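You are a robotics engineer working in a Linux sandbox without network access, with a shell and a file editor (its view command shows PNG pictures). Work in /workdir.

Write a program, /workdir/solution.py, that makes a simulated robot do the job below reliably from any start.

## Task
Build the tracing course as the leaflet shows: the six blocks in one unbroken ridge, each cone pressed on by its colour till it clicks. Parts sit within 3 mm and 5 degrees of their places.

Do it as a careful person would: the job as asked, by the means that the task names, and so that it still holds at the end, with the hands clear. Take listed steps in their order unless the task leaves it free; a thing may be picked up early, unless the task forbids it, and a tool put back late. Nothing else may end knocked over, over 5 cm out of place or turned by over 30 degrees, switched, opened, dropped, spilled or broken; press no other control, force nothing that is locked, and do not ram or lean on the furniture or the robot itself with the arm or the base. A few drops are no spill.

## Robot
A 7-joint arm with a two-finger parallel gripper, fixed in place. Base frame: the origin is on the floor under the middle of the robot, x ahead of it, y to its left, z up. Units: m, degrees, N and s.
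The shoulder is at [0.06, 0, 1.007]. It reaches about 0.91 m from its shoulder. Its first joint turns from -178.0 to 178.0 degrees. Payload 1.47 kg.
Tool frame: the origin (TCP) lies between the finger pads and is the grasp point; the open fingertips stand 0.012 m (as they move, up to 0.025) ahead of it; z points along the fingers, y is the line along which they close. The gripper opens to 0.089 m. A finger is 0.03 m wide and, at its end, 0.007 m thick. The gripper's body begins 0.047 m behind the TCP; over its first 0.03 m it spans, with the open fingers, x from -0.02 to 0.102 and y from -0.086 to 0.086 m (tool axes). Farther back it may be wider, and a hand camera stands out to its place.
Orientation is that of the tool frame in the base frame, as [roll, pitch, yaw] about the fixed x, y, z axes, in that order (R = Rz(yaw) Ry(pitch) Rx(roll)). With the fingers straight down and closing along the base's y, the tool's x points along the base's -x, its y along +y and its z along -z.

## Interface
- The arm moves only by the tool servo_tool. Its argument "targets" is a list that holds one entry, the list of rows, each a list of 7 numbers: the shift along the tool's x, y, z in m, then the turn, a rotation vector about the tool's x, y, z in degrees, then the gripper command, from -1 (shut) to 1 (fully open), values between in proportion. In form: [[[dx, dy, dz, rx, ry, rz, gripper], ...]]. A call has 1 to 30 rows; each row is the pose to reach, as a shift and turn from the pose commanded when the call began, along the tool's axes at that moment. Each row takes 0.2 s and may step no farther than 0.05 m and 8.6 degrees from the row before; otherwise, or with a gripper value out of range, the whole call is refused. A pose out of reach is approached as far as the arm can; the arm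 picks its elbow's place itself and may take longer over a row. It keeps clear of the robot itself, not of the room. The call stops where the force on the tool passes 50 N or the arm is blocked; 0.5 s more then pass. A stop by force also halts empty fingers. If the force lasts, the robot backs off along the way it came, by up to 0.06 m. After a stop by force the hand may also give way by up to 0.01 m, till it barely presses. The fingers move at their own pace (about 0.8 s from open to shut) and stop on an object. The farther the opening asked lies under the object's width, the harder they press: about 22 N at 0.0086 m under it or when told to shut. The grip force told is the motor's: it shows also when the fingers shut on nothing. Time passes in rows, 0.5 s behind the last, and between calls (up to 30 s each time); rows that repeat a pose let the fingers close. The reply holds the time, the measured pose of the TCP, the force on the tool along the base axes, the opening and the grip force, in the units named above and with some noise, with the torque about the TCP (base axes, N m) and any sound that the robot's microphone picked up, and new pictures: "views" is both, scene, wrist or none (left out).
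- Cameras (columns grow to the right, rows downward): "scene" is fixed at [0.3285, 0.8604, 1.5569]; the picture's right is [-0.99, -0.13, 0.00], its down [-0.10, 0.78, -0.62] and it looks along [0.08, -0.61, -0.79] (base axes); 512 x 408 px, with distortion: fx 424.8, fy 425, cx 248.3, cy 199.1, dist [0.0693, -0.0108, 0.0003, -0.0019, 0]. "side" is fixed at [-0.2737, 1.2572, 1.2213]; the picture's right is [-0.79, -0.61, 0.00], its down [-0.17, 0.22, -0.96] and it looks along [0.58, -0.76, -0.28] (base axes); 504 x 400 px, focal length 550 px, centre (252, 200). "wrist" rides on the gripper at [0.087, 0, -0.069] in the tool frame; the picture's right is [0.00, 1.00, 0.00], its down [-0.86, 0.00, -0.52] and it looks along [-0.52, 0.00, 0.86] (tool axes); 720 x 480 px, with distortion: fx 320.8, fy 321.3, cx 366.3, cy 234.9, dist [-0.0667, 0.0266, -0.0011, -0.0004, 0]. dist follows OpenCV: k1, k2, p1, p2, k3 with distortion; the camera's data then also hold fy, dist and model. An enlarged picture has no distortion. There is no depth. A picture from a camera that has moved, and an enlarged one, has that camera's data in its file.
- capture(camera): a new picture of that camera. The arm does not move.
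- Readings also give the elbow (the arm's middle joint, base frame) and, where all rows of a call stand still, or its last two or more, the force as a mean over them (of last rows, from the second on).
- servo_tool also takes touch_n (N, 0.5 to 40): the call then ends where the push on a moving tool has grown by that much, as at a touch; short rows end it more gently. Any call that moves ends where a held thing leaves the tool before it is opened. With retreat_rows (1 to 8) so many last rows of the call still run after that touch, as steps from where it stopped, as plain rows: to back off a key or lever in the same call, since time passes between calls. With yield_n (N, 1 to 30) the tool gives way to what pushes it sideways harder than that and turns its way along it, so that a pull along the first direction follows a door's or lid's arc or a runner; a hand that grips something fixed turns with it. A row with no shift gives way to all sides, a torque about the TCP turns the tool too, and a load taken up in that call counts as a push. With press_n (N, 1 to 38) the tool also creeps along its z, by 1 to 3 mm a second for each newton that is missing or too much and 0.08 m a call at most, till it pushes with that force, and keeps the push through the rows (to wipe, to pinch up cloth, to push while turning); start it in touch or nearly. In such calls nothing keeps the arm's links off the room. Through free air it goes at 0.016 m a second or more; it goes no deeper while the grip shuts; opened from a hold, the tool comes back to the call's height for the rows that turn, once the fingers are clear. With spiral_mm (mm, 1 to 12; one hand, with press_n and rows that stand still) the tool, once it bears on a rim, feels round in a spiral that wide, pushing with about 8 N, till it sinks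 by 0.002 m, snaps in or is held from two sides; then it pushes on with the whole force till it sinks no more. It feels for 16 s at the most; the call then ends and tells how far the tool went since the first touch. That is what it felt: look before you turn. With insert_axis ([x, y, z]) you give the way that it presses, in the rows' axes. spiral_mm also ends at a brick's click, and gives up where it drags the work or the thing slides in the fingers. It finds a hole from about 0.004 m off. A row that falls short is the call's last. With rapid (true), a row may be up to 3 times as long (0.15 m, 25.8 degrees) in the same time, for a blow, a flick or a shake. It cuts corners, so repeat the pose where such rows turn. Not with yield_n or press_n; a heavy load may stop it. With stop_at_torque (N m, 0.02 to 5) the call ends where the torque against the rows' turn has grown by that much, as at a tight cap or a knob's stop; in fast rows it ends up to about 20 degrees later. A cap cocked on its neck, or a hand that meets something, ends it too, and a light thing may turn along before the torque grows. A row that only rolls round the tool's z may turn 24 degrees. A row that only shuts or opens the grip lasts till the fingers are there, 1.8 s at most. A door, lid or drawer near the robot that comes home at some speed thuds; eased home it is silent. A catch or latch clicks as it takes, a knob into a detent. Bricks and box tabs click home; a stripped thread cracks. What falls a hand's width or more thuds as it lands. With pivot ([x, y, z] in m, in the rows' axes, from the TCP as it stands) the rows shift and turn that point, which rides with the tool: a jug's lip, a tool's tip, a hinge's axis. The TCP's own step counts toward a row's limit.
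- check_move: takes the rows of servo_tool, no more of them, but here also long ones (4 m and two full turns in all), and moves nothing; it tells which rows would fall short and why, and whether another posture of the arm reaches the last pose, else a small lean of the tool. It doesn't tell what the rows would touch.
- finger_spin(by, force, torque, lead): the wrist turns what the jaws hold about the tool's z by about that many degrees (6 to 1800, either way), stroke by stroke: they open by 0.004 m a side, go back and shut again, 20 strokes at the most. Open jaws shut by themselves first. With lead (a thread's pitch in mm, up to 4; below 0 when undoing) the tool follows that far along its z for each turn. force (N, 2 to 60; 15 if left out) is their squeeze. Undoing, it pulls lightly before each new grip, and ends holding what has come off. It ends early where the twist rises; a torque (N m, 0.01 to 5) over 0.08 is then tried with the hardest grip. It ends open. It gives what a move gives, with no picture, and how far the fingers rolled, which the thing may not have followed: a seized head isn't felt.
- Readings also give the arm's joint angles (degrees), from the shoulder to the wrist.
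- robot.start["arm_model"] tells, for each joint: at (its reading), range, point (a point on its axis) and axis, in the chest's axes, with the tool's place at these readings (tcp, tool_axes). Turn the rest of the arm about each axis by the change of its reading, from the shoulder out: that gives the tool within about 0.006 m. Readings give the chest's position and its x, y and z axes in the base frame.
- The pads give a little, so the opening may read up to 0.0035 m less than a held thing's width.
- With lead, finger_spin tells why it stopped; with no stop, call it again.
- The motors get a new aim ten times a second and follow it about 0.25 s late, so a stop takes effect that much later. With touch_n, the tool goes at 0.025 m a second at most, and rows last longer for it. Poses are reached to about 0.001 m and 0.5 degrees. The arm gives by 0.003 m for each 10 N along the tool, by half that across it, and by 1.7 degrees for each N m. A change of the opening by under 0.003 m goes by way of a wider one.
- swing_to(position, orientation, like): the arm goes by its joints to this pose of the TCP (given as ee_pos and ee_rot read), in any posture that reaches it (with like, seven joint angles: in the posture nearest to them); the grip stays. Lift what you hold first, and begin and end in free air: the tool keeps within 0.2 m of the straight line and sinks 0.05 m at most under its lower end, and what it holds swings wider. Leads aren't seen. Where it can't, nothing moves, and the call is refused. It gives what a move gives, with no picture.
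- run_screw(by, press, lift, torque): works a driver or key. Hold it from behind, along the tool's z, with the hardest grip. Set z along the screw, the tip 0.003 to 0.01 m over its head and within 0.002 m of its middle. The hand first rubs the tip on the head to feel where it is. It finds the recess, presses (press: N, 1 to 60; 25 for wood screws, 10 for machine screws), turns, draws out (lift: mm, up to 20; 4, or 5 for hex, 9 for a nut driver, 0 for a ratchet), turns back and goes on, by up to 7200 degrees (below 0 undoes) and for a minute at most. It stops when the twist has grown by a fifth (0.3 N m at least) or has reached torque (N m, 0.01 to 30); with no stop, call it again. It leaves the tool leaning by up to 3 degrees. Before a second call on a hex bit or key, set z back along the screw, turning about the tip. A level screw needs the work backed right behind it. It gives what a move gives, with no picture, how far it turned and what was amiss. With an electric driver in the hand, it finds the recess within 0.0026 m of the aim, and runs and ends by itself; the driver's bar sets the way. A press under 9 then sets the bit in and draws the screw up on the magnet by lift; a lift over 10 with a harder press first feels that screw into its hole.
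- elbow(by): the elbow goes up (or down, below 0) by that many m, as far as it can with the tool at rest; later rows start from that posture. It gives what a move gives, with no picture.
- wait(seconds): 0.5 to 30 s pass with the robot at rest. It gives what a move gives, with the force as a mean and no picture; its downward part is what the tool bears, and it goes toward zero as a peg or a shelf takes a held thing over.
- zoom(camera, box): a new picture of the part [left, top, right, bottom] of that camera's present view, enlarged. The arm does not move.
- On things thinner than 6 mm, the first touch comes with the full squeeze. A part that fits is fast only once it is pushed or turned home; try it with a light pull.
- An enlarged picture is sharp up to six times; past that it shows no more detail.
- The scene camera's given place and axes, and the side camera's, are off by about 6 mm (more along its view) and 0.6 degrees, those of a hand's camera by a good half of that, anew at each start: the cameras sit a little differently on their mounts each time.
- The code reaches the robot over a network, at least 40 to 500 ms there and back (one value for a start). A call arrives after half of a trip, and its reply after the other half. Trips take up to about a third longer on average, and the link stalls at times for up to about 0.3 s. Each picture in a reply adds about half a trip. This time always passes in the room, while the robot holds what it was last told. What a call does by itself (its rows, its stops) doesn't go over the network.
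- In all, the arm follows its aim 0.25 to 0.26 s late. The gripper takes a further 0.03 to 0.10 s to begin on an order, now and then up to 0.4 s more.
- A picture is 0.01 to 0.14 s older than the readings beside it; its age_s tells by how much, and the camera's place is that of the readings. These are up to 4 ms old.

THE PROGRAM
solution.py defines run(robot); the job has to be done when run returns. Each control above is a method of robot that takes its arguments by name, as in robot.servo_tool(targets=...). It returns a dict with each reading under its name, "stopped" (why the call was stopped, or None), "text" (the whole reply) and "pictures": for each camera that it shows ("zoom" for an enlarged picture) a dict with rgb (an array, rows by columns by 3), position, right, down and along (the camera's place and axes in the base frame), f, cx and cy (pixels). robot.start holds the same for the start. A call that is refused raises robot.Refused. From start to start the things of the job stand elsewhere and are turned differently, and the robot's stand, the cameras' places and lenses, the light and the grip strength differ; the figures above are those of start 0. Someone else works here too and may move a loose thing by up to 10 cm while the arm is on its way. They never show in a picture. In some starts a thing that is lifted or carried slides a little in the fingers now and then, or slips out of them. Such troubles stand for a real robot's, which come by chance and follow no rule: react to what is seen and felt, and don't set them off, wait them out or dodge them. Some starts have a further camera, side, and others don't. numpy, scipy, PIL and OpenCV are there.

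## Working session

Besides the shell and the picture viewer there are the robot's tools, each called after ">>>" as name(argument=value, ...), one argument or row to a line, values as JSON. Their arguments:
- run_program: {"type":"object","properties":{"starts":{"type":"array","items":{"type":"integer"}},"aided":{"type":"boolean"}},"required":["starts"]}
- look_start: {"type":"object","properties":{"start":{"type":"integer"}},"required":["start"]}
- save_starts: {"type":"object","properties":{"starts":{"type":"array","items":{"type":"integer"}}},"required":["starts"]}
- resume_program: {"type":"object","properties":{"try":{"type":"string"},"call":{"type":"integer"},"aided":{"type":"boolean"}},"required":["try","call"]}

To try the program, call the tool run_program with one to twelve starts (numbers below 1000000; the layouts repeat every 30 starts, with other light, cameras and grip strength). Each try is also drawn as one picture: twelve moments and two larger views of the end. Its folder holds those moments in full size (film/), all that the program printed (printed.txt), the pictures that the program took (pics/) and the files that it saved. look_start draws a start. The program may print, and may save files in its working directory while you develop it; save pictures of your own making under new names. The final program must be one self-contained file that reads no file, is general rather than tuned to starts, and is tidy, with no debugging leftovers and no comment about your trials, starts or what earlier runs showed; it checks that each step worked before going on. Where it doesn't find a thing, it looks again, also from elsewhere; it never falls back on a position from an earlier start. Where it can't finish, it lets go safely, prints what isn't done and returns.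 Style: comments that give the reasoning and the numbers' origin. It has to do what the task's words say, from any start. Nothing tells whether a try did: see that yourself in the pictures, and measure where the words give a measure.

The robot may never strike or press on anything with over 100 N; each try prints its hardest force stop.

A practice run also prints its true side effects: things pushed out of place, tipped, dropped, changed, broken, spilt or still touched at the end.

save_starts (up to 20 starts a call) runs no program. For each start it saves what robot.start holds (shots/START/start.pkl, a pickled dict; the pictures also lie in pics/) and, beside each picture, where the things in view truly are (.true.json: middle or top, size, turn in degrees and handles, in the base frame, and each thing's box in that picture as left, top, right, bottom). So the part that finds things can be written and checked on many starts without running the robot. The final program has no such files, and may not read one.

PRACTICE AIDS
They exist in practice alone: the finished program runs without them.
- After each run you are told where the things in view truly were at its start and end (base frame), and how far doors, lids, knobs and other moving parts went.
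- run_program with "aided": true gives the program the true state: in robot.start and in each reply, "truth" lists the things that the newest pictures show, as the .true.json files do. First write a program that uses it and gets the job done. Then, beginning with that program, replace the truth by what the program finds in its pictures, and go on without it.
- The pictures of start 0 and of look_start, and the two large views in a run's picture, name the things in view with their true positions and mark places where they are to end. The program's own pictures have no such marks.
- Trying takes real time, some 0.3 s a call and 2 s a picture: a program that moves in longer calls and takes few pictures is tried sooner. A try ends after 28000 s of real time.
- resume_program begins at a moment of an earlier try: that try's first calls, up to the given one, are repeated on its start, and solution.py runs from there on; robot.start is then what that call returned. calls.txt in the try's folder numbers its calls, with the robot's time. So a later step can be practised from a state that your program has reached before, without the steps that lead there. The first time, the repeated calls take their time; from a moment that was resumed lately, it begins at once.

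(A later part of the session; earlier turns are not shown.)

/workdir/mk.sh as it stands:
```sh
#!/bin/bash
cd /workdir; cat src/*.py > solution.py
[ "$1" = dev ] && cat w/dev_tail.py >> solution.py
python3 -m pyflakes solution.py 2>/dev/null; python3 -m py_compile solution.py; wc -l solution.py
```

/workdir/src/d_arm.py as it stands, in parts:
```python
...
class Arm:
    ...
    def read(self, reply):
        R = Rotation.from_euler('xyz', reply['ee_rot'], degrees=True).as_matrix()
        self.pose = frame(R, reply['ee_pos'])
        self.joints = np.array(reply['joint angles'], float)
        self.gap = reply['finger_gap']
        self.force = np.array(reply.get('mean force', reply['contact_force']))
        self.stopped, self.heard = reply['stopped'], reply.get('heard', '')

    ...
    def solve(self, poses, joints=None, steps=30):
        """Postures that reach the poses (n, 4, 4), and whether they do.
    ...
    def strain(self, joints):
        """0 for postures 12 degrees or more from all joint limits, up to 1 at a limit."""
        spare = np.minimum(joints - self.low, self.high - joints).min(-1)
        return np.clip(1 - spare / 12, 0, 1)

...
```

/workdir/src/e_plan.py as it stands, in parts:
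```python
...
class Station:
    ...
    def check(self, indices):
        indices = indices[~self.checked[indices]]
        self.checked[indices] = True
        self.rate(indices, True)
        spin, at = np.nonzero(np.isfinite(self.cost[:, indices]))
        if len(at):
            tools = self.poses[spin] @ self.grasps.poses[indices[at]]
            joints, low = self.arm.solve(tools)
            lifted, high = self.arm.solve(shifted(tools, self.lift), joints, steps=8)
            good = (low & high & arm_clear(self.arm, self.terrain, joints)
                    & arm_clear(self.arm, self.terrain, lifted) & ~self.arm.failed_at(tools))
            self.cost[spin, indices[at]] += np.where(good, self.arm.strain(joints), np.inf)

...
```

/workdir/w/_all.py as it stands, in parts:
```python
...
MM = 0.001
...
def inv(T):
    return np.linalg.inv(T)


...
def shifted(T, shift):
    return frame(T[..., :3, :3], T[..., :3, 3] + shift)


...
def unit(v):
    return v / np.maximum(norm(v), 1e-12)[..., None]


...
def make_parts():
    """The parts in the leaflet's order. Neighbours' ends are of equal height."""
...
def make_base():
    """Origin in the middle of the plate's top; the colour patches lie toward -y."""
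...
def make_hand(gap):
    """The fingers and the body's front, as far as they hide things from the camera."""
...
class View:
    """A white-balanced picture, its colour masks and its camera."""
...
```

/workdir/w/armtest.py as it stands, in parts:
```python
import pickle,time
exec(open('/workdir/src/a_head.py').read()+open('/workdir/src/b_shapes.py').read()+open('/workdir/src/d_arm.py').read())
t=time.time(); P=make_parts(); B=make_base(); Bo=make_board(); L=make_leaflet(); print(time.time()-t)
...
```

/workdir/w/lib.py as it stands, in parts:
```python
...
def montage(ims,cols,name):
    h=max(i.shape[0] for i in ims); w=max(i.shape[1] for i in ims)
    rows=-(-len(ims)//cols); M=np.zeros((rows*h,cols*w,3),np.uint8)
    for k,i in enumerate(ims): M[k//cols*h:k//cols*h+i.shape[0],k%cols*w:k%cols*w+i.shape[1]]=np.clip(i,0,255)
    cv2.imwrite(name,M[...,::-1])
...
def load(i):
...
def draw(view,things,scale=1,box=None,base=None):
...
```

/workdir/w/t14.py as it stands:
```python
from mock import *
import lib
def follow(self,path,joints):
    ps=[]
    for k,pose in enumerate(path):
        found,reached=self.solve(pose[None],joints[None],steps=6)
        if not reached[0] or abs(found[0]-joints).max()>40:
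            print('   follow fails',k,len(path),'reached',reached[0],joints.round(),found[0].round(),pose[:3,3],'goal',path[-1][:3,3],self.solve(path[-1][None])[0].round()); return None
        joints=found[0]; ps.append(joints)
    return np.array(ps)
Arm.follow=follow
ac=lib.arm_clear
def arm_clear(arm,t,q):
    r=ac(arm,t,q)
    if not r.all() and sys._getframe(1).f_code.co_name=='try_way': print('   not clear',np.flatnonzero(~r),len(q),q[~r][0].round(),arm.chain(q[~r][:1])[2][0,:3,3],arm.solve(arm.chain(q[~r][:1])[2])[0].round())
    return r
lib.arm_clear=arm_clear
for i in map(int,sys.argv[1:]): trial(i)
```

```bash
cd /workdir && python3 - <<'E'
import re
p='src/e_plan.py'; s=open(p).read()
s=s.replace("""            joints, low = self.arm.solve(tools)
            lifted, high = self.arm.solve(shifted(tools, self.lift), joints, steps=8)
""","""            # With 8 mm of reach to spare, for what a closer look will correct.
            farther = shifted(tools, 8 * MM * unit(tools[:, :3, 3] - self.arm.shoulder))
            joints, low = self.arm.solve(farther)
            lifted, high = self.arm.solve(shifted(farther, self.lift), joints, steps=8)
""")
open(p,'w').write(s)
E
cd w; export OMP_NUM_THREADS=1 OPENBLAS_NUM_THREADS=1; (timeout 500 python3 t14.py 11 15 21 > o1.txt 2>&1 &  timeout 500 python3 t14.py 19 16 > o2.txt 2>&1; wait); cut -c1-400 o1.txt o2.txt
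```

```text
11 OK [5] hollow~(0,0,X) hollow~(-30,60,X) green(10,13) [5] swings 0 rows 1440 calls 158 vec 8.2 t 40
15 OK [5] ramp(-30,-30) arch(-30,-30) step(-20,-20) hollow~(-30,60,X) green(30,30) [5] swings 0 rows 1298 calls 143 vec 8.4 t 32
   follow fails 6 15 reached False [ 54.   3.  -1. 142.   5.   8.   4.] [ 62.   2. -12. 149. -13.  -5.  19.] [0.3611 0.3923 0.8729] goal [0.3491 0.3501 0.7855] [[ 61.  30.  -5. 159.   8. -58.   5.]]
   follow fails 6 28 reached False [ 49.  -3.  12. 148.  87. -14. -35.] [ 49.  -0.   7. 138. 125. -15. -72.] [0.3901 0.3    0.8874] goal [0.3591 0.3414 0.7872] [[ 39.  12.   4. 142.  95.  28.  44.]]
21 OK [5] step~(-20,-20) step~(50,-40) green(20,19) [5] swings 2 rows 1259 calls 151 vec 8.0 t 56
19 OK [5] red~(50,-40) [5] swings 0 rows 1215 calls 137 vec 8.0 t 31
   follow fails 11 16 reached False [ 88. -62. -42. 177. -75.  59. -92.] [ 97. -66. -54. 177. -85.  66. -87.] [0.2643 0.1928 0.8507] goal [0.2643 0.1928 0.7758] [[  41.  -13.   -0.  170. -112.   14.  -45.]]
   follow fails 22 27 reached False [ 88. -62. -42. 177. -75.  58. -92.] [ 97. -65. -54. 177. -85.  65. -87.] [0.2643 0.1928 0.8507] goal [0.2643 0.1928 0.7758] [[  41.  -13.   -0.  170. -112.   14.  -45.]]
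   follow fails 7 12 reached False [  34.  -46.   21.  176.    6.   32. -148.] [  28.  -43.   31.  177.   17.   27. -154.] [0.2666 0.1934 0.85  ] goal [0.2666 0.1934 0.7744] [[ 19. -12.  15. 172. -75.   3. -86.]]
16 OK [5] ramp~(-30,60) <<the arm finds no way there>> [5] ramp~(-20,70) step~(0,0) step~(50,-40) hollow~(0,0,X) hollow~(-30,60,X) green(20,20) [5] swings 3 rows 1749 calls 207 vec 8.4 t 68
```

```bash
cd /workdir && python3 - <<'E'
p='src/d_arm.py'; s=open(p).read()
s=s.replace('''        """0 for postures 12 degrees or more from all joint limits, up to 1 at a limit."""
        spare = np.minimum(joints - self.low, self.high - joints).min(-1)
        return np.clip(1 - spare / 12, 0, 1)''','''        """From 0 up to 1 as a posture nears a joint's limit, or a straight wrist."""
        spare = np.minimum(joints - self.low, self.high - joints).min(-1)
        return np.clip(1 - np.minimum(spare / 12, abs(joints[:, 5]) / 25), 0, 1)''')
open(p,'w').write(s)
E
./mk.sh dev
```

```text
1932 solution.py
```

>>> run_program(
  starts=[12,0],
  aided=true,
)

```text
start 12: the program ran to its end; ended at 540 s after 304 calls; force stops 0; side effects: none; picture: runs/015_start12/film.png
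truly, at the start (base frame, m): course base middle [0.4, 0.5, 0.763], turned -90.0 degrees; ramp block middle [0.27, 0.387, 0.769], turned 30.0 degrees; arch block middle [0.505, 0.542, 0.775], turned -82.0 degrees; step block middle [0.357, 0.685, 0.765], turned 86.0 degrees; hollow block middle [0.488, 0.31, 0.765], turned 87.0 degrees; peak block middle [0.312, 0.613, 0.781], turned -123.0 degrees; wave block middle [0.51, 0.428, 0.769], turned -18.0 degrees; start cone middle [0.462, 0.65, 0.774], turned 105.0 degrees; finish cone middle [0.231, 0.446, 0.762], turned -179.0 degrees; course kit board middle [0.4, 0.5, 0.746], turned -90.0 degrees
truly, at the end (base frame, m): course base middle [0.4, 0.5, 0.763], turned -90.0 degrees; ramp block middle [0.4, 0.588, 0.781], turned -90.0 degrees; arch block middle [0.4, 0.552, 0.787], turned -90.0 degrees; step block middle [0.4, 0.518, 0.789], turned -90.0 degrees; hollow block middle [0.4, 0.483, 0.789], turned -90.0 degrees; peak block middle [0.4, 0.448, 0.793], turned -90.0 degrees; wave block middle [0.4, 0.413, 0.781], turned -90.0 degrees; start cone middle [0.464, 0.653, 0.774], turned 107.0 degrees; finish cone middle [0.231, 0.446, 0.762], turned -179.0 degrees; course kit board middle [0.4, 0.5, 0.746], turned -90.0 degrees; course leaflet middle [0.71, 0.596, 0.873], turned -81.0 degrees; yellow plug middle [0.477, 0.877, 0.746], turned -11.0 degrees; white plug middle [0.652, 0.877, 0.746], turned -5.0 degrees; white lead middle [0.635, 0.994, 0.742]; green lead middle [0.705, 0.994, 0.742]
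Looking again: the green cone does not show in the fingers.
Looking again: the green cone does not go home.
Looking again: the green cone does not show in the fingers.
Looking again: the green cone does not show in the fingers.
Not done: green cone, red cone
t 540.4 cpu 85 steps 10

start 0: the program ran to its end; ended at 286 s after 109 calls; force stops 0; side effects: course ramp on the floor; picture: runs/015_start0/film.png
truly, at the start (base frame, m): course base middle [0.436, 0.131, 0.751], turned 6.0 degrees; ramp block middle [0.248, 0.218, 0.769], turned -143.0 degrees; arch block middle [0.505, 0.392, 0.775], turned -82.0 degrees; step block middle [0.326, 0.582, 0.754], turned 93.0 degrees; hollow block middle [0.483, 0.206, 0.777], turned 18.0 degrees; peak block middle [0.251, 0.378, 0.781], turned 66.0 degrees; wave block middle [0.521, 0.274, 0.769], turned 17.0 degrees; start cone middle [0.542, 0.545, 0.762], turned -115.0 degrees; finish cone middle [0.412, 0.278, 0.774], turned -16.0 degrees; course kit board middle [0.4, 0.35, 0.746], turned -90.0 degrees
truly, at the end (base frame, m): course base middle [0.436, 0.131, 0.751], turned 6.0 degrees; ramp block middle [0.226, 0.192, 0.011], turned 92.0 degrees; arch block middle [0.505, 0.392, 0.775], turned -82.0 degrees; step block middle [0.326, 0.582, 0.754], turned 93.0 degrees; hollow block middle [0.483, 0.206, 0.777], turned 18.0 degrees; peak block middle [0.251, 0.378, 0.781], turned 66.0 degrees; wave block middle [0.521, 0.274, 0.769], turned 17.0 degrees; start cone middle [0.542, 0.545, 0.762], turned -115.0 degrees; finish cone middle [0.412, 0.278, 0.774], turned -16.0 degrees; yellow plug middle [0.477, 0.727, 0.746], turned -11.0 degrees; yellow plug middle [0.512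, 0.727, 0.746], turned -42.0 degrees; red plug middle [0.547, 0.727, 0.746], turned -84.0 degrees; course kit board middle [0.4, 0.35, 0.746], turned -90.0 degrees; red plug middle [0.582, 0.727, 0.746], turned -4.0 degrees; yellow lead middle [0.495, 0.845, 0.742]; white plug middle [0.617, 0.727, 0.746], turned -64.0 degrees
Looking again: stopped in row 7: the held thing left the tool; the commanded pose is now the measured one.
Looking again: the ramp block is not found.
Looking again: the ramp block is not found.
Looking again: the ramp block is not found.
Not done: ramp block, arch block, step block, hollow block, peak block, wave block, green cone, red cone
t 285.9 cpu 120 steps 1
```

```bash
cd /workdir; cut -c1-230 runs/015_start0/log.txt | head -60
```

```text
   2.0 #1 servo 2  [ 132.1  412.  1078.1] F [0.1 0.  0.1] gap 0.0 q [  80  -12    0  111    0   80 -100] L 0 0 miss [ 0.3 -0.1  0.1] 0.0  
   9.8 #4 servo 23  [ 314.3  327.1 1065.8] F [-0.7 -1.2  0.3] gap 0.0 q [ 56 -12  -2 113  -2  80  37] L 202 164 miss [-0.4  0.  -0.1] 0.1  
  13.7 #5 servo 16  [ 401.1  230.5 1058.1] F [-0.5  0.3 -0.3] gap 0.0 q [ 37 -12  -1 114  -3  79 126] L 130 106 miss [-0.2  0.   0.2] 0.2  
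  18.3 #8 servo 14  [ 519.8  350.7 1056.9] F [ 0.7 -0.1  0.5] gap 0.0 q [39 19 -1 79 -2 80 37] L 169 90 miss [ 0.1 -0.3 -1. ] 0.3  
  21.7 #11 servo 8  [ 372.8  322.2 1167.1] F [-0.2  0.1  0.1] gap 0.0 q [ 44 -28   2 123   1  54  -1] L 185 53 miss [-1.4  0.1 -0.7] 0.4  
  25.2 #14 servo 8  [ 399.9  470.4 1058.2] F [0.4 0.3 0.5] gap 0.0 q [ 50  19   5  78   0  80 -37] L 185 53 miss [0.6 1.  0.3] 0.1  
  29.6 #17 servo 13  [ 281.2  348.2 1057.7] F [-0.8 -0.6 -0.6] gap 0.0 q [  46  -12    8  114    4   80 -127] L 170 90 miss [ 0.3 -0.7 -0.2] 0.3  
  29.6    view 0
  29.6    view 1
  29.6    view 2
  29.6    view 3
  29.6    view 4
  29.6    find 5 {'ramp': (1.57, 0.46), 'arch': (1.6, 0.56), 'step': (0.82, 0.53), 'holl': (1.39, 0.75), 'peak': (1.44, 0.64), 'wave': (1.53, 0.42), 'gree': (0.83, 1.5), 'red ': (0.88, 1.48)} cpu 21
  29.6    find 5 {} cpu 0
  29.6    survey ramp block False err [-0.3  0.1  1.2] tilt 0/0
  29.6    survey arch block False err [ 0.2 -0.9  0.2] tilt 0/0
  29.6    survey step block False err [ 0.9 -0.1  0.8] tilt 129/130
  29.6    survey hollow block False err [-0.5 -0.7  1.8] tilt 0/0
  29.6    survey peak block False err [ 0.3 -0.   1. ] tilt 0/0
  29.6    survey wave block False err [-0.2 -1.   0.9] tilt 0/0
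  29.6    survey green cone False err [ 0.7 -1.2  0.6] tilt 0/0
  29.6    survey red cone False err [-0.1 -0.6  0.5] tilt 0/0
  29.6 STEP ramp block seat 0 0 22
  57.4 #19 servo 2  [ 281.3  348.3 1057.8] F [-0.   0.1  0.1] gap 0.0317 q [  46  -12    8  114    4   80 -127] L 0 0 miss [0.1 0.1 0.1] 0.1  
  60.5 #21 servo 8  [243.9 215.9 866.4] F [-0.2  0.5 -0.1] gap 0.0317 q [  52  -29   -3  162   -2   47 -165] L 236 36 miss [-0.6  0.1  0.6] 0.1  
  60.5    view 5
  60.5    judge ramp block 1 1.48
  60.5    confirm ramp block moved [ 0.2 -0.1 -0.4] [-0.4 -0.2  0.2] err [-0.1  0.2  0.9] tilt 0/0
  63.7 #23 servo 10 {'touch_n': 4} [244.8 216.  829.4] F [ 0.6 -0.5  0.1] gap 0.0317 q [  52  -23   -3  165   -2   38 -165] L 37 0 miss [ 0.4 -0.2 -0.5] 0.5  
  66.0 #24 servo 8 {'touch_n': 4} [244.7 216.4 801.8] F [ 0.1  1.  -0.3] gap 0.0317 q [  52  -16   -3  165   -2   32 -165] L 28 1 miss [ 0.1  0.4 -0.1] 0.4  
  67.6 #25 servo 4 {'touch_n': 4} [245.3 215.8 792.2] F [ 0.4 -0.5  0. ] gap 0.0317 q [  52  -14   -3  166   -3   28 -165] L 10 0 miss [ 0.7 -0.2  0.3] 0.4  
  69.1 #26 servo 2  [244.4 215.9 792.3] F [-0.  -0.1  0.2] gap 0.0221 q [  52  -15   -3  166   -3   28 -165] L 0 0 miss [-0.9  0.1  0.1] 0.3  
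  71.1 #27 servo 6  [245.  216.  880.6] F [ 0.1 -1.  -0.3] gap 0.0221 q [  52  -31   -3  160   -3   50 -165] L 88 0 miss [ 1.1 -0.5  0.1] 0.0  
  73.8 #29 servo 24  [264.7 204.8 881.1] F [-0.8  0.5  0.9] gap 0.0 q [  44  -30    1  159    0   50 -136]  stopped in row 7: the held thing left the tool; the commanded pose is  thud, thud
  73.8 TROUBLE stopped in row 7: the held thing left the tool; the commanded pose is now the measured one
  75.4 #30 servo 2  [264.6 205.  881.1] F [0.2 0.  0. ] gap 0.0321 q [  44  -30    1  159    0   50 -137] L 0 0 miss [-0.1  0.2  0. ] 0.1  
  77.0 #31 servo 2  [264.6 204.9 881.1] F [ 0.2 -0.   0. ] gap 0.0002 q [  44  -30    1  159    0   50 -137] L 0 0 miss [ 0.  -0.1  0. ] 0.0  
  83.5 #33 servo 23  [ 385.6  240.5 1004.1] F [-0.4 -0.5  0.4] gap 0.0002 q [ 13 -14  23 125   4  69  19] L 176 167 miss [-0.4  0.5 -0.1] 0.2  
  86.8 #34 servo 13  [ 442.4  237.3 1059.1] F [ 0.6  0.1 -0.6] gap 0.0002 q [  4  -6  28 107   0  78 101] L 79 84 miss [ 0.4 -0.3 -0.1] 0.1  
  91.2 #37 servo 13  [ 512.2  391.3 1059. ] F [ 0.1 -1.1  0.9] gap 0.0002 q [ 14  27  38  72 -18  84  30] L 169 90 miss [ 0.1  0.  -0.2] 0.4  
  94.8 #40 servo 9  [ 385.   314.3 1168.6] F [-0.3  0.4  0.3] gap 0.0002 q [  6 -28  23 119  32  64 -45] L 185 53 miss [-0.2 -0.1 -0.5] 0.5  
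  98.3 #43 servo 9  [ 357.4  462.1 1059.5] F [ 0.2 -0.3 -0.3] gap 0.0002 q [ 23  16  39  86  -7  80 -49] L 185 53 miss [-1.1  0.7  0.3] 0.5  
 102.7 #46 servo 13  [ 288.7  307.1 1058.6] F [ 0.1  0.4 -0.4] gap 0.0002 q [  19  -19   28  118   10   82 -157] L 169 90 miss [ 0.4 -0.6 -0.6] 0.2  
 102.7    view 6
 102.7    view 7
 102.7    view 8
 102.7    view 9
 102.7    view 10
 102.7    find 5 {'ramp': (-0.55, -0.07), 'arch': (1.6, 0.8), 'step': (0.88, 0.51), 'holl': (1.28, 0.56), 'peak': (1.59, 0.72), 'wave': (1.41, 0.25), 'gree': (0.84, 1.5), 'red ': (0.86, 1.44)} cpu 19
 132.1 #49 servo 23  [358.9 511.  991. ] F [ 0.2 -0.4 -0.6] gap 0.0002 q [34 27 32 82 -8 75 33] L 226 169 miss [-0.4  0.4  0.5] 0.2  
 135.3 #50 servo 12  [345.2 597.9 900.1] F [ 0.7  0.5 -0.3] gap 0.0002 q [ 56  44  14  65 -11  72 113] L 126 75 miss [ 0.3 -0.2 -0.3] 0.4  
 140.2 #53 servo 16  [335.6 647.4 900.1] F [-0.2 -0.1 -0.5] gap 0.0002 q [ 56  58  28  43 -24  81   8] L 50 110 miss [-0.1  0.5 -0.3] 0.2  
 145.1 #56 servo 16  [293.  621.  901.4] F [0.1 0.  0.6] gap 0.0002 q [ 43  53  48  64 -36  78 -91] L 50 110 miss [ 0.  -0.5  1. ] 0.1  
 145.1    view 11
 145.1    view 12
 145.1    view 13
 145.1    find 8 {'ramp': (-0.77, 0.02)} cpu 2
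 145.1    survey ramp block False MISSING
 145.1    survey arch block False err [ 0.2 -0.9  0.8] tilt 0/0
 145.1    survey step block False err [ 0.5 -0.6  1.1] tilt 129/130
```

View /workdir/runs/015_start0/film.png

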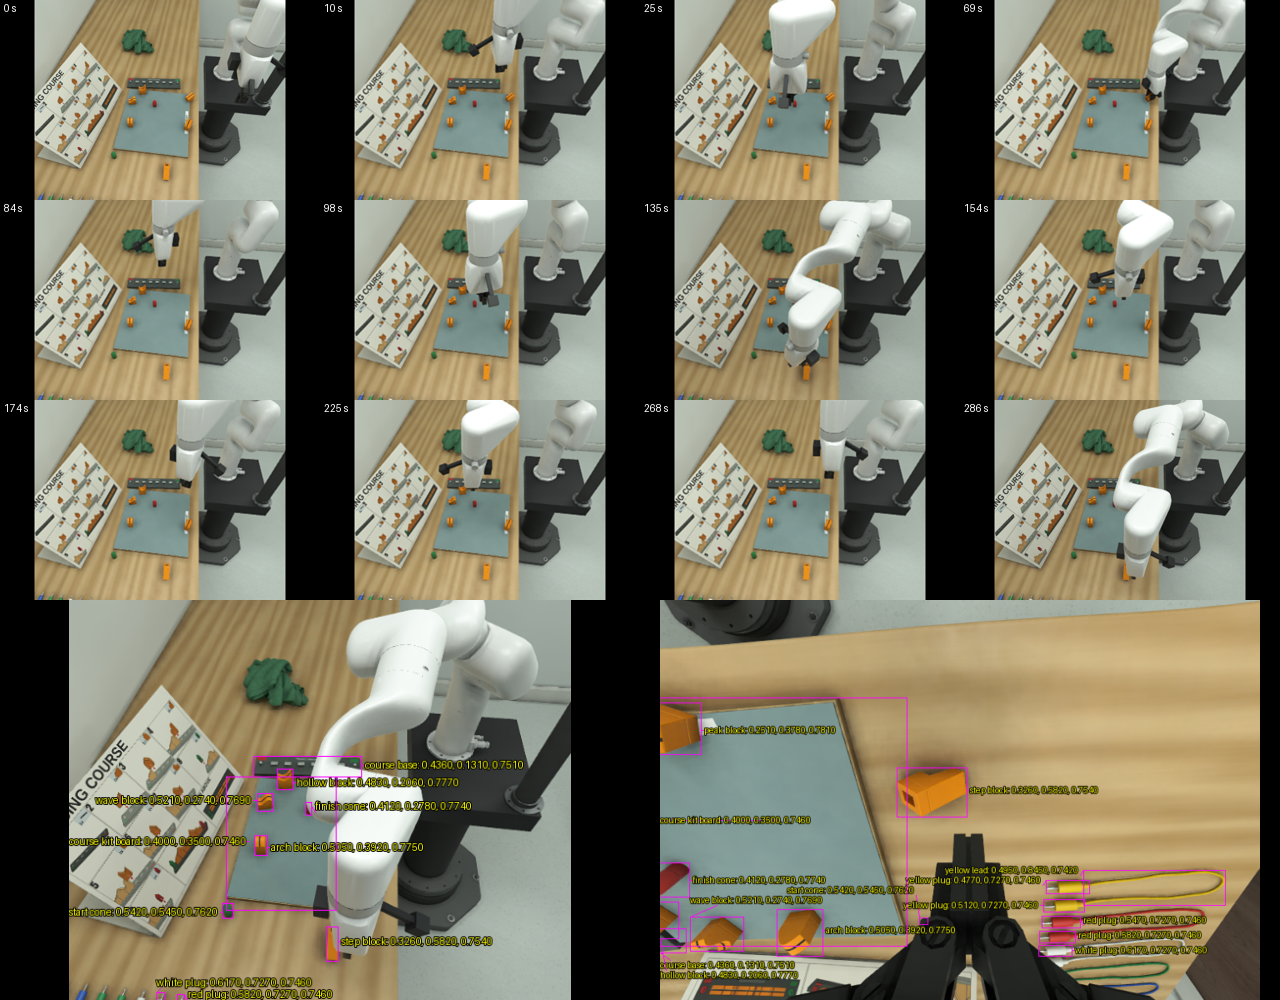

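```bash
cd /workdir && grep -v "view \|   survey" runs/015_start12/log.txt | sed -e 's/ q \[[^]]*\]//' -e 's/; the commanded pose.*is  */ /' | cut -c1-200 | awk '/STEP/{n++} n>=1 && n<=2' ; grep "insert\|STEP\|TROUBLE" runs/015_start12/log.txt
```

```text
  68.1 STEP ramp block seat 0 0 22
  76.3 #30 servo 2  [483.5 441.8 880.9] F [ 0.2 -0.  -0.3] gap 0.0321 L 0 0 miss [ 0.1 -0.1  0. ] 0.1  
  81.0 #32 servo 18  [273.9 389.1 866.5] F [ 0.1  0.2 -0.4] gap 0.0321 L 216 123 miss [-0.6 -0.  -0. ] 0.2  
  81.0    judge ramp block 1 1.47
  81.0    confirm ramp block moved [-0.5 -0.4  0.2] [ 0.1 -0.1  0.2] err [ 0.5 -0.3  1.5] tilt 0/0
  83.7 #34 servo 10 {'touch_n': 4} [275.8 388.2 829.8] F [ 0.2 -0.1  0.4] gap 0.0321 L 36 0 miss [ 1.8 -0.4 -0.7] 0.2  
  85.9 #35 servo 8 {'touch_n': 4} [273.5 389.  803. ] F [ 0.1  0.5 -0.3] gap 0.0321 L 27 0 miss [-0.4  0.3  0.5] 0.2  
  87.5 #36 servo 5 {'touch_n': 4} [274.4 388.6 793.1] F [0.2 0.6 0.2] gap 0.0321 L 11 0 miss [ 0.5 -0.1  0.6] 0.4  
  88.8 #37 servo 2  [274.2 388.4 793.2] F [-0.2  0.3  0.3] gap 0.0216 L 0 0 miss [-0.2 -0.2  0.1] 0.1  
  90.6 #38 servo 6  [272.2 388.3 882.2] F [-0.5 -0.1 -0.3] gap 0.0216 L 88 0 miss [-2.  -0.1  1.1] 0.1  
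  95.4 #40 servo 19  [402.1 583.2 879.8] F [ 0.3 -0.5 -0.5] gap 0.0216 L 234 121 miss [ 1.5 -0.6 -1.2] 0.2  
  95.4    judge ramp block 1 1.20
  95.4    held (array([-2.5,  1. ,  1.8]), array([ 0.3, -2.7,  0.4]), 'err [-0.9  1.8  1. ] tilt 3/0')
  95.4    judge base 1 0.41
  95.4    base [0. 0. 0.] [ 0. -0.  0.]
  97.9 #42 servo 7 {'touch_n': 4} [402.5 583.6 859.2] F [ 0.5 -0.2  0.6] gap 0.0216 L 21 2 miss [-0.  -0.1  0.4] 0.3  
 100.0 #43 servo 8 {'touch_n': 4} [402.1 584.4 830.8] F [0.1 0.4 0.4] gap 0.0216 L 28 0 miss [ 0.   0.7 -0. ] 0.5  
 101.4 #44 servo 4 {'touch_n': 4} [402.8 584.9 821.6] F [ 0.6 -0.7 -0.8] gap 0.0216 L 10 0 miss [0.9 1.2 0.8] 0.3  
 101.4    judge ramp block 1 1.30
 101.4    held (array([ 0.1, -0. , -0.2]), array([0.1, 0.8, 0. ]), 'err [-0.7  1.9  0.8] tilt 1/2')
 101.4    judge base 1 0.58
 101.4    base [ 0.4 -0.4 -0.3] [-0.   0.4 -0. ]
 103.6 #46 servo 19 {'touch_n': 3} [401.1 581.1 814.6] F [-0.6  0.4  0.6] gap 0.0216  stopped in row 7: the force on the tool changed by as much as was aske 
 108.6 #47 servo 3 {'press_n': 4, 'spiral_mm': 3} [401.2 583.2 805.7] F [-0.7  0.1  2.8] gap 0.0216  stopped in row 3: it sank and bears again, or is held from two sides;  
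 108.6    insert True rel [-0.9 -0.4  0.9] [-0.3  0.6 -0.1]
 109.8 #48 servo 2  [401.2 583.2 805.6] F [-0.   0.3  0.4] gap 0.0321 L 0 0 miss [ 0.   0.  -0.1] 0.0  
 111.3 #49 servo 5  [403.7 582.7 866.6] F [ 0.4 -0.5  0.7] gap 0.0321 L 62 0 miss [ 1.1 -0.5 -0.7] 0.0  
 111.3    judge base 1 0.62
 111.3    base [ 0.3 -0.2 -0.4] [-0.2  0.4 -0.1]
 111.3    judge ramp block 1 1.48
 111.3    confirm ramp block moved [ 0.4 -0.1  1.3] [-0.2 -1.   0.4] err [0.3 0.1 1.4] tilt 1/0
 111.3 STEP arch block seat 0 -1 22
 114.3 #52 servo 4  [504.3 539.5 865.4] F [ 1.1 -0.8 -0.5] gap 0.0321 L 111 8 miss [-1.7  1.2 -1.1] 0.3  
 114.3    judge arch block 1 1.49
 114.3    confirm arch block moved [-0.2  0.4 -0. ] [-0.3 -0.3  0.2] err [0.1 0.8 1. ] tilt 0/0
 116.9 #54 servo 9 {'touch_n': 4} [505.1 537.7 833.7] F [ 0.8  0.2 -0.7] gap 0.0321 L 33 1 miss [-0.3 -1.3  1.1] 0.2  
 119.0 #55 servo 8 {'touch_n': 4} [505.8 539.3 805.6] F [-0.9  0.2  0.2] gap 0.0321 L 29 0 miss [0.3 0.3 1. ] 0.2  
 120.6 #56 servo 5 {'touch_n': 4} [507.  538.6 794.4] F [-0.8  0.   0.3] gap 0.0321 L 11 0 miss [ 1.4 -0.4 -0.2] 0.4  
 122.2 #57 servo 2  [507.  538.6 794.3] F [-0.1  0.2  0. ] gap 0.0223 L 0 0 miss [ 0.   0.  -0.1] 0.1  
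 123.9 #58 servo 6  [507.  537.9 883.4] F [-0.7 -0.4  0.2] gap 0.0223 L 89 0 miss [-0.2 -0.7  0.2] 0.1  
 125.7 #60 servo 4  [400.7 552.8 883.8] F [-0.2 -0.5 -0.4] gap 0.0223 L 106 8 miss [-0.8  3.4  0.6] 0.2  
 125.7    judge arch block 1 1.42
 125.7    held (array([-0.7,  1. ,  1.2]), array([0.3, 4.8, 0.1]), 'err [-1.5  2.5 -0.1] tilt 4/1')
 125.7    judge base 1 0.49
 125.7    base [ 0.2 -0.2 -0.5] [-0.2  0.5  0.1]
 128.5 #62 servo 9 {'touch_n': 4} [402.6 538.9 857.7] F [ 0.6  0.  -0.6] gap 0.0223 L 27 5 miss [-0.2 -2.4 -1.2] 0.5  
 130.7 #63 servo 8 {'touch_n': 4} [402.3 541.4 830.1] F [-1.3  0.4  0.1] gap 0.0223 L 27 0 miss [ 0.   0.1 -0.8] 0.1  
 132.0 #64 servo 4 {'touch_n': 4} [402.2 541.4 822.2] F [ 0.5  0.5 -1.1] gap 0.0223 L 9 0 miss [0.1 0.1 1.3] 0.1  
 132.0    judge arch block 1 0.83
 132.0    held (array([-0.4, -0.1, -0.3]), array([ 0.2, -1.6,  0.3]), 'err [-1.2  2.7  0.3] tilt 3/6')
 132.0    judge base 1 0.58
 132.0    base [-0.  0.  0.] [ 0.  0. -0.]
 136.2 #66 servo 19 {'touch_n': 3} [401.1 545.8 807.5] F [0.  0.7 0.6] gap 0.0223  stopped in row 17: the force on the tool changed by as much as was ask 
 136.2    insert True rel [-0.1 -0.5  0.7] [ 0.1 -0.2  0.1]
 137.3 #67 servo 2  [400.5 544.8 807.6] F [0.1 0.3 0.2] gap 0.0321 L 0 0 miss [-0.6 -1.   0.1] 0.1  
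 138.9 #68 servo 5  [402.7 544.6 866.9] F [ 0.3  0.7 -0.3] gap 0.0321 L 60 0 miss [ 1.4 -0.2 -1. ] 0.0  
 138.9    judge base 1 0.64
 138.9    base [ 0.5  0.1 -1.2] [-0.1 -0.3  0.1]
 138.9    judge arch block 1 1.21
 138.9    confirm arch block moved [-0.3  0.   0.8] [ 0.8 -0.7  1.1] err [-0.2  0.7  0. ] tilt 1/0
  68.1 STEP ramp block seat 0 0 22
 108.6    insert True rel [-0.9 -0.4  0.9] [-0.3  0.6 -0.1]
 111.3 STEP arch block seat 0 -1 22
 136.2    insert True rel [-0.1 -0.5  0.7] [ 0.1 -0.2  0.1]
 138.9 STEP step block seat 20 19 22
 176.0    insert True rel [-1.5 -0.6 -0.4] [-0.3  0.6  0.1]
 178.7 STEP hollow block seat 0 -1 22
 215.8    insert True rel [-0.1 -0.8  0.5] [ 1.4 -0.   0.1]
 218.4 STEP peak block seat 0 1 22
 249.3    insert True rel [1.4 0.1 0.7] [ 0.1 -0.8 -0.2]
 252.2 STEP wave block seat 0 -1 22
 283.5    insert True rel [-0.4 -1.2  0.4] [ 0.2 -0.2 -0.2]
 286.2 STEP green cone seat 20 20 19
 306.5 TROUBLE the green cone does not show in the fingers
 344.6 STEP green cone seat 20 20 19
 382.6    insert False rel [ -0.3  -0.6 -16.9] [0.2 0.  0.5]
 393.8    insert False rel [ -0.5  -0.2 -25.7] [ 0.1 -0.   0. ]
 405.2    insert False rel [ -1.3   0.1 -26.4] [-0.  -0.1 -0.2]
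 408.1 TROUBLE the green cone does not go home
 411.3 TROUBLE something has been moved
 444.8 STEP green cone seat 20 20 19
 468.4 TROUBLE the green cone does not show in the fingers
 502.1 STEP green cone seat 20 20 19
 527.1 TROUBLE the green cone does not show in the fingers
```

```bash
cd /workdir && grep -v "   survey" runs/015_start12/log.txt | sed -e 's/ q \[[^]]*\]//' -e 's/; the commanded pose.*is  */ /' | cut -c1-200 | awk '/STEP/{n++} n==7 || n==8' | grep -v "servo [0-9]*  \[.* gap 0.000"
```

```text
 286.2 STEP green cone seat 20 20 19
 288.7 #154 servo 2  [402.  406.9 867.8] F [ 0.  0. -0.] gap 0.0292 L 0 0 miss [-0.4  0.2 -0.3] 0.0  
 293.3 #156 servo 18  [459.6 651.7 868.9] F [ 0.2 -0.4 -0.3] gap 0.0292 L 250 116 miss [-2.   1.6 -1.3] 0.2  
 293.3    view 32
 293.3    judge green cone 1 0.55
 293.3    confirm green cone moved [ 0.5 -0.6 -0.4] [  0.    0.6 -16.6] err [ 0.7 -0.3  0.9] tilt 1/0
 296.4 #158 servo 12 {'touch_n': 4} [463.8 648.9 830.7] F [-0.1 -0.3  0. ] gap 0.0292 L 39 17 miss [ 1.3 -0.5  0.3] 0.5  
 298.6 #159 servo 8 {'touch_n': 4} [464.  649.1 801.9] F [-0.1  0.  -0.3] gap 0.0292 L 28 1 miss [ 1.5 -0.4 -0.5] 0.5  
 300.0 #160 servo 4 {'touch_n': 4} [461.3 649.7 791.8] F [ 0.5 -0.8  0.1] gap 0.0292 L 10 0 miss [-1.2  0.1 -0.6] 0.3  
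 301.3 #161 servo 2  [461.4 649.7 791.8] F [-0.   0.2  0. ] gap 0.0188 L 0 0 miss [0.1 0.  0. ] 0.0  
 303.1 #162 servo 6  [461.  648.2 882.6] F [-0.2 -0.3 -0.1] gap 0.0188 L 90 0 miss [-0.5 -1.1  0.9] 0.0  
 306.5 #164 servo 12  [399.9 624.4 881.1] F [-0.8 -1.1  0. ] gap 0.0188 L 64 82 miss [-1.6  1.  -0.5] 0.4  
 306.5    view 33
 306.5    judge green cone 1 -0.51
 306.5    judge green cone 36 -0.27
 306.5    held None
 306.5 TROUBLE the green cone does not show in the fingers
 310.4 #167 servo 13  [465.  649.3 881.6] F [ 0.1 -0.6 -0.5] gap 0.0188 L 67 82 miss [ 2.5  0.  -0. ] 0.5  
 310.4    view 34
 310.4    judge green cone 1 -0.21
 310.4    judge green cone 36 -0.20
 310.4    held None
 313.6 #169 servo 12 {'touch_n': 4} [461.4 649.9 836. ] F [ 1.   0.3 -0.6] gap 0.0188 L 46 0 miss [-1.1  0.5  0.6] 0.5  
 315.8 #170 servo 8 {'touch_n': 4} [462.7 648.6 807.6] F [-0.3  0.   0.1] gap 0.0188 L 29 1 miss [ 0.2 -0.9  0.2] 0.3  
 317.4 #171 servo 5 {'touch_n': 4} [462.5 649.1 796.9] F [-0.7  1.1 -0.1] gap 0.0188 L 10 0 miss [ 0.  -0.5 -0.5] 0.3  
 319.8 #172 servo 12 {'touch_n': 2} [462.1 650.1 792. ] F [-0.2  0.3  1.1] gap 0.0188  stopped in row 9: the force on the tool changed by as much as was aske 
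 320.9 #173 servo 2  [462.1 650.2 792.1] F [-0.1  0.2 -0. ] gap 0.0289 L 0 0 miss [0.  0.1 0.1] 0.5  
 322.5 #174 servo 5  [463.9 650.5 867.7] F [-0.6  0.5 -0.5] gap 0.0289 L 78 0 miss [ 1.8  0.3 -2.4] 0.1  
 344.6    view 35
 344.6    view 36
 344.6    view 37
 344.6    view 38
 344.6    view 39
 344.6    find 5 {'gree': (0.78, 1.44), 'red ': (0.57, 1.12)} cpu 1
 344.6    find 5 {} cpu 0
 344.6 STEP green cone seat 20 20 19
 351.9 #192 servo 2  [ 463.   397.4 1062.2] F [-0.2  0.1  0.1] gap 0.0287 L 0 0 miss [-0.1  0.2 -0.2] 0.1  
 357.0 #194 servo 20  [463.8 646.3 866.7] F [-0.1  0.1 -0.4] gap 0.0287 L 316 132 miss [ 1.4 -1.8 -3.1] 0.4  
 357.0    view 40
 357.0    judge green cone 1 0.54
 357.0    confirm green cone moved [ 0.4 -0.7 -0.2] [-0.7  0.5  6.8] err [0.8 0.5 0.6] tilt 1/0
 359.8 #196 servo 10 {'touch_n': 4} [463.8 648.6 832.7] F [-0.1  0.1  0.2] gap 0.0287 L 35 7 miss [0.1 0.9 1.3] 0.3  
 362.1 #197 servo 8 {'touch_n': 4} [463.6 647.5 802.4] F [0.  0.7 0. ] gap 0.0287 L 29 0 miss [ 0.1 -0.3 -1. ] 0.5  
 363.5 #198 servo 4 {'touch_n': 4} [462.4 648.1 793.1] F [-0.1 -0.1  0.6] gap 0.0287 L 9 0 miss [-1.1  0.3 -0.3] 0.5  
 364.8 #199 servo 2  [462.5 648.2 793.2] F [-0.2 -0.   0. ] gap 0.0187 L 0 0 miss [0.1 0.1 0.1] 0.0  
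 366.6 #200 servo 6  [463.5 645.6 883.5] F [-0.8  0.1 -0.7] gap 0.0187 L 89 0 miss [ 0.3 -2.5  1. ] 0.1  
 368.2 #202 servo 3  [399.3 622.2 884.4] F [-0.7  0.7 -0.2] gap 0.0187 L 68 10 miss [-1.   1.8  2.1] 0.2  
 368.2    view 41
 368.2    judge green cone 1 -0.45
 368.2    judge green cone 36 0.11
 368.2    held (array([-13.6,   0.6,  15.3]), array([ -0.2, -18.6,  -0.1]), 'err [  0.9  -0.3 -19.5] tilt 19/1')
 368.2    judge base 1 0.53
 368.2    base [ 0.3  0.2 -0.6] [-0.  -0.1  0.1]
 370.5 #204 servo 6 {'touch_n': 4} [401.1 613.  874. ] F [-0.3 -0.4  0.5] gap 0.0187 L 13 18 miss [ 1.1  1.5 -2.5] 0.1  
 372.7 #205 servo 8 {'touch_n': 4} [400.3 610.7 848.7] F [ 0.2  0.  -0.9] gap 0.0187 L 26 0 miss [ 0.5 -0.8  0.2] 0.2  
 374.2 #206 servo 5 {'touch_n': 4} [399.9 611.5 837.9] F [-0.4  0.7  0. ] gap 0.0187 L 10 0 miss [ 0.1 -0.  -0.6] 0.2  
 374.2    view 42
 374.2    judge green cone 1 0.00
 374.2    judge green cone 36 0.44
 374.2    held (array([-4.4, -0.3,  5.4]), array([ 0.1, -0.1,  0.2]), 'err [  1.    6.2 -26.1] tilt 0/19')
 374.2    judge base 1 0.60
 374.2    base [-0.1  0.4  0.1] [0. 0. 0.]
 378.9 #208 servo 19 {'touch_n': 3} [398.8 608.7 827.4] F [-0.2  0.8  0.4] gap 0.0187 L 11 0 miss [-1.4  0.1 -0. ] 0.6  
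 381.0 #209 servo 8 {'press_n': 12} [400.1 608.9 812.8] F [-1.6 -3.5  6.9] gap 0.0187 L 0 0 miss [  1.3   0.2 -14.6] 0.5  
 382.6 #210 servo 5 {'press_n': 1} [399.6 608.9 813.5] F [-0.3 -1.   2.4] gap 0.0187 L 0 0 miss [-0.5  0.   0.7] 0.3  
 382.6    insert False rel [ -0.3  -0.6 -16.9] [0.2 0.  0.5]
 385.2 #211 servo 10 {'touch_n': 8} [401.2 610.7 846.4] F [ 0.4 -0.5 -0.5] gap 0.0187 L 33 1 miss [ 1.  -0.9 -0. ] 0.2  
 385.2    view 43
 385.2    judge green cone 1 -0.02
 385.2    judge green cone 36 0.43
 385.2    held (array([-1. , -0. ,  0.7]), array([-0.1, -0.1, -0.1]), 'err [  0.5   5.2 -26.7] tilt 0/19')
 385.2    judge base 1 0.53
 385.2    base [ 0. -0.  0.] [-0.  0. -0.]
 390.0 #213 servo 20 {'touch_n': 3} [399.3 608.7 827.5] F [ 0.1  0.7 -0.7] gap 0.0187 L 18 1 miss [-0.8  0.9 -0.9] 0.1  
 392.2 #214 servo 8 {'press_n': 12} [400.1 608.3 805.9] F [-0.8 -3.3  6.1] gap 0.0187 L 0 0 miss [  0.8  -0.4 -21.6] 0.1  
 393.8 #215 servo 5 {'press_n': 1} [399.8 608.4 805.7] F [1.8 0.3 1.3] gap 0.0187 L 0 0 miss [-0.3  0.1 -0.2] 0.1  
 393.8    insert False rel [ -0.5  -0.2 -25.7] [ 0.1 -0.   0. ]
 396.7 #216 servo 12 {'touch_n': 8} [400.1 610.5 847.4] F [0.6 0.  0.4] gap 0.0187 L 42 0 miss [-0.1 -0.3 -0. ] 0.1  
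 396.7    view 44
 396.7    judge green cone 1 0.44
 396.7    held (array([-0.1, -0.1, -0.9]), array([ 0.1, -0.1,  0. ]), 'err [  0.4   5.5 -27.1] tilt 0/17')
 396.7    judge base 1 0.25
 396.7    judge base 1 0.52
 396.7    base [ 0.2 -0.6  0.1] [-0.   0.1 -0.2]
 401.5 #218 servo 20 {'touch_n': 3} [399.5 607.6 827.6] F [0.1 0.6 0.5] gap 0.0187 L 20 0 miss [-0.3 -0.4 -0.4] 0.4  
 403.6 #219 servo 8 {'press_n': 12} [400.  609.2 804.4] F [-0.7 -2.   4.6] gap 0.0187 L 0 0 miss [  0.5   1.6 -23.2] 0.4  
 405.2 #220 servo 5 {'press_n': 1} [399.9 609.4 804.6] F [0.3 1.2 2.9] gap 0.0187 L 0 0 miss [-0.1  0.2  0.2] 0.2  
 405.2    insert False rel [ -1.3   0.1 -26.4] [-0.  -0.1 -0.2]
 408.1 #221 servo 12 {'touch_n': 8} [400.4 609.9 846.1] F [-0.1  0.8  0.2] gap 0.0187 L 42 0 miss [ 0.5 -1.  -0.9] 0.4  
 408.1 TROUBLE the green cone does not go home
 409.7 #222 servo 5  [400.3 609.9 908. ] F [-0.2 -0.3 -1.4] gap 0.0187 L 61 0 miss [-0.3  0.   0.8] 0.5  
 411.3 #224 servo 3  [463.  638.1 905.4] F [-0.1  0.7 -0.4] gap 0.0187 L 67 10 miss [ 1.  1. -2.] 0.3  
 411.3    view 45
 411.3    judge green cone 1 0.36
 411.3    held (array([-1.6,  0.1, -0.2]), array([-0.1, -0.3, -0.1]), 'err [  0.1   4.4 -28.1] tilt 1/14')
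 411.3 TROUBLE something has been moved
 418.1 #226 servo 30 {'touch_n': 2} [461.2 635.9 817.7] F [-0.4  0.2 -0.9] gap 0.0187 L 89 0 miss [-1.8 -2.2  1.6] 0.0  
 420.5 #227 servo 26 {'touch_n': 2} [463.4 638.6 792.6] F [ 0.2 -0.3  0.4] gap 0.0187  stopped in row 9: the force on the tool changed by as much as was aske 
 421.6 #228 servo 2  [463.4 638.5 792.6] F [-0.2  0.1  0.1] gap 0.0286 L 0 0 miss [ 0.  -0.1  0. ] 0.0  
 423.2 #229 servo 5  [463.8 639.6 871.6] F [ 0.1 -0.2 -0.3] gap 0.0286 L 78 0 miss [-0.2  1.2  1.2] 0.1  
 444.8    view 46
 444.8    view 47
 444.8    view 48
 444.8    view 49
 444.8    view 50
 444.8    find 5 {'gree': (0.8, 1.31), 'red ': (0.61, 1.04)} cpu 1
 444.8    find 5 {} cpu 0
```

```bash
cd /workdir/w && cat > vw.py <<'E'
from lib import *
def views(run):
    D=pickle.load(open(glob.glob(f'/workdir/runs/{run}/views.pkl')[0],'rb')); out=[]
    for d in D:
        v=View(d['picture'],d['gains'],(make_hand(d['gap']),inv(d['on_tool']))); v.camera=v.told@d['mount']; v.d=d; v.tool=v.told@inv(d['on_tool']); out.append(v)
    return out
PARTS={p.name:p for p in make_parts()}; BASE=make_base()
def things(v):
    t=[(PARTS[n],T) for n,T in v.d['poses'].items()]
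    if v.d['held']: t.append((PARTS[v.d['held'][0]],v.tool@v.d['held'][1]))
    if v.d['fixtures'][1] is not None: t.append((BASE,v.d['fixtures'][1]))
    return t
if __name__=='__main__':
    V=views(sys.argv[1]); ims=[]
    mode=sys.argv[2]
    for i in map(int,sys.argv[3:]):
        if mode=='full': ims.append(draw(V[i],things(V[i])))
        else: ims.append(draw(V[i],things(V[i]),3,(290,190,440,350)))
    montage(ims,2 if mode=='full' else 3,'m.png')
E
python3 vw.py 015_start12 zoom 32 33 34 41 42 44
```

```text
(no output)
```

View /workdir/w/m.png

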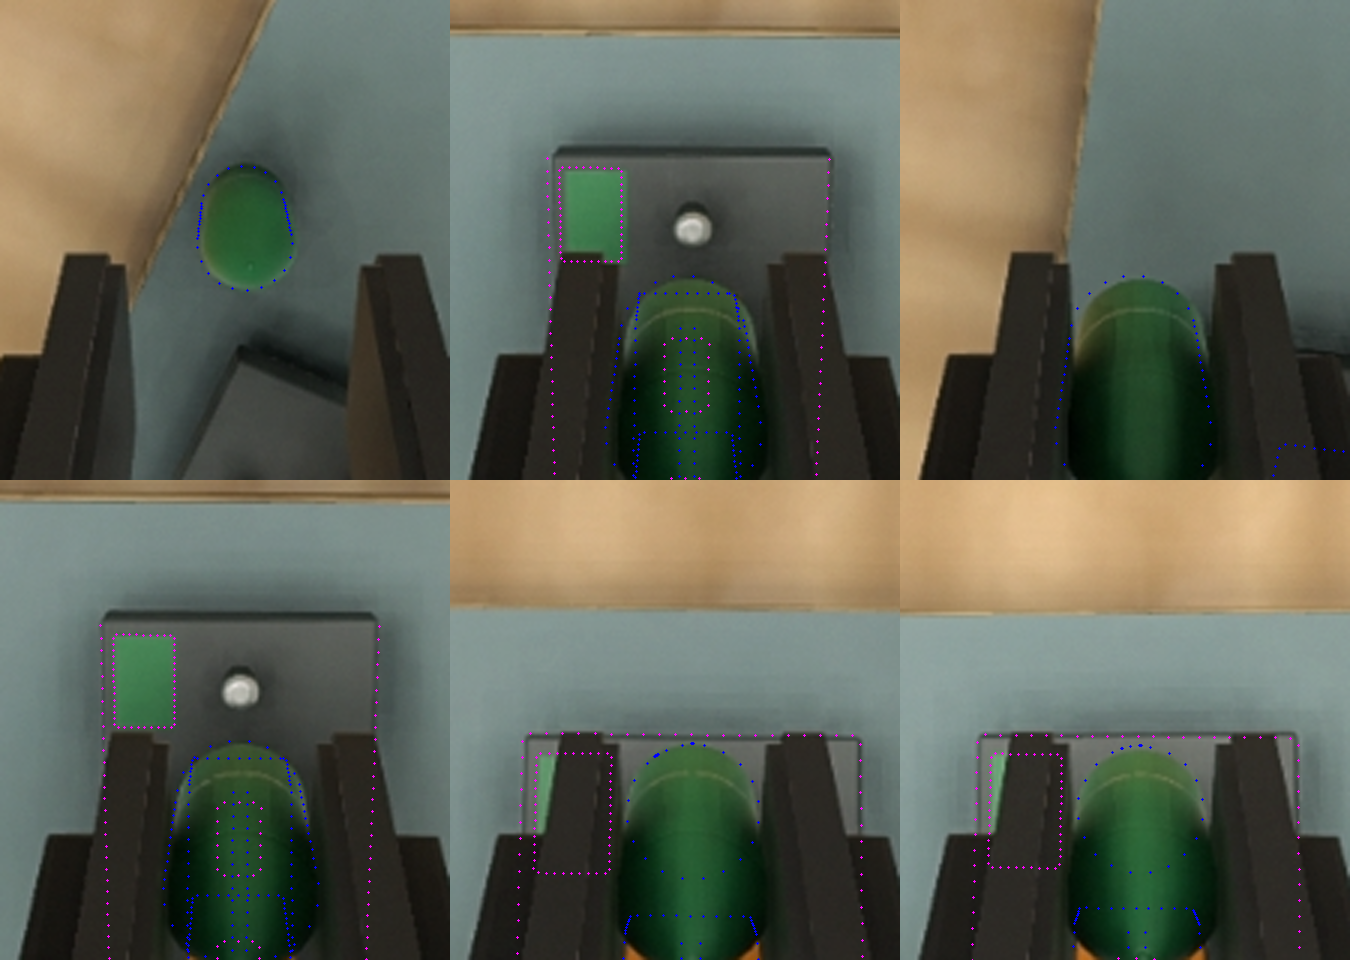

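```bash
cd /workdir/w && cat > t15.py <<'E'
from vw import *
V=views('015_start12')
print(V[34].d['truth']['start cone'])
ims=[]
for i in (34,41):
    v=V[i]; g=(np.clip(v.rgb/255,0,1)**0.55*255)
    ims.append(draw(v,things(v)[-2:-1],4,(290,260,440,460),base=g))
v=V[32]; ims.append(draw(v,[],12,(345,235,395,300)))
montage(ims,3,'m.png')
E
python3 t15.py
```

```text
{'name': 'start cone', 'centre': [0.466, 0.649, 0.864], 'size': [0.019, 0.019, 0.044], 'yaw': 105.0, 'tilt': 0, 'foot_top_z': [0.842, 0.886]}
```

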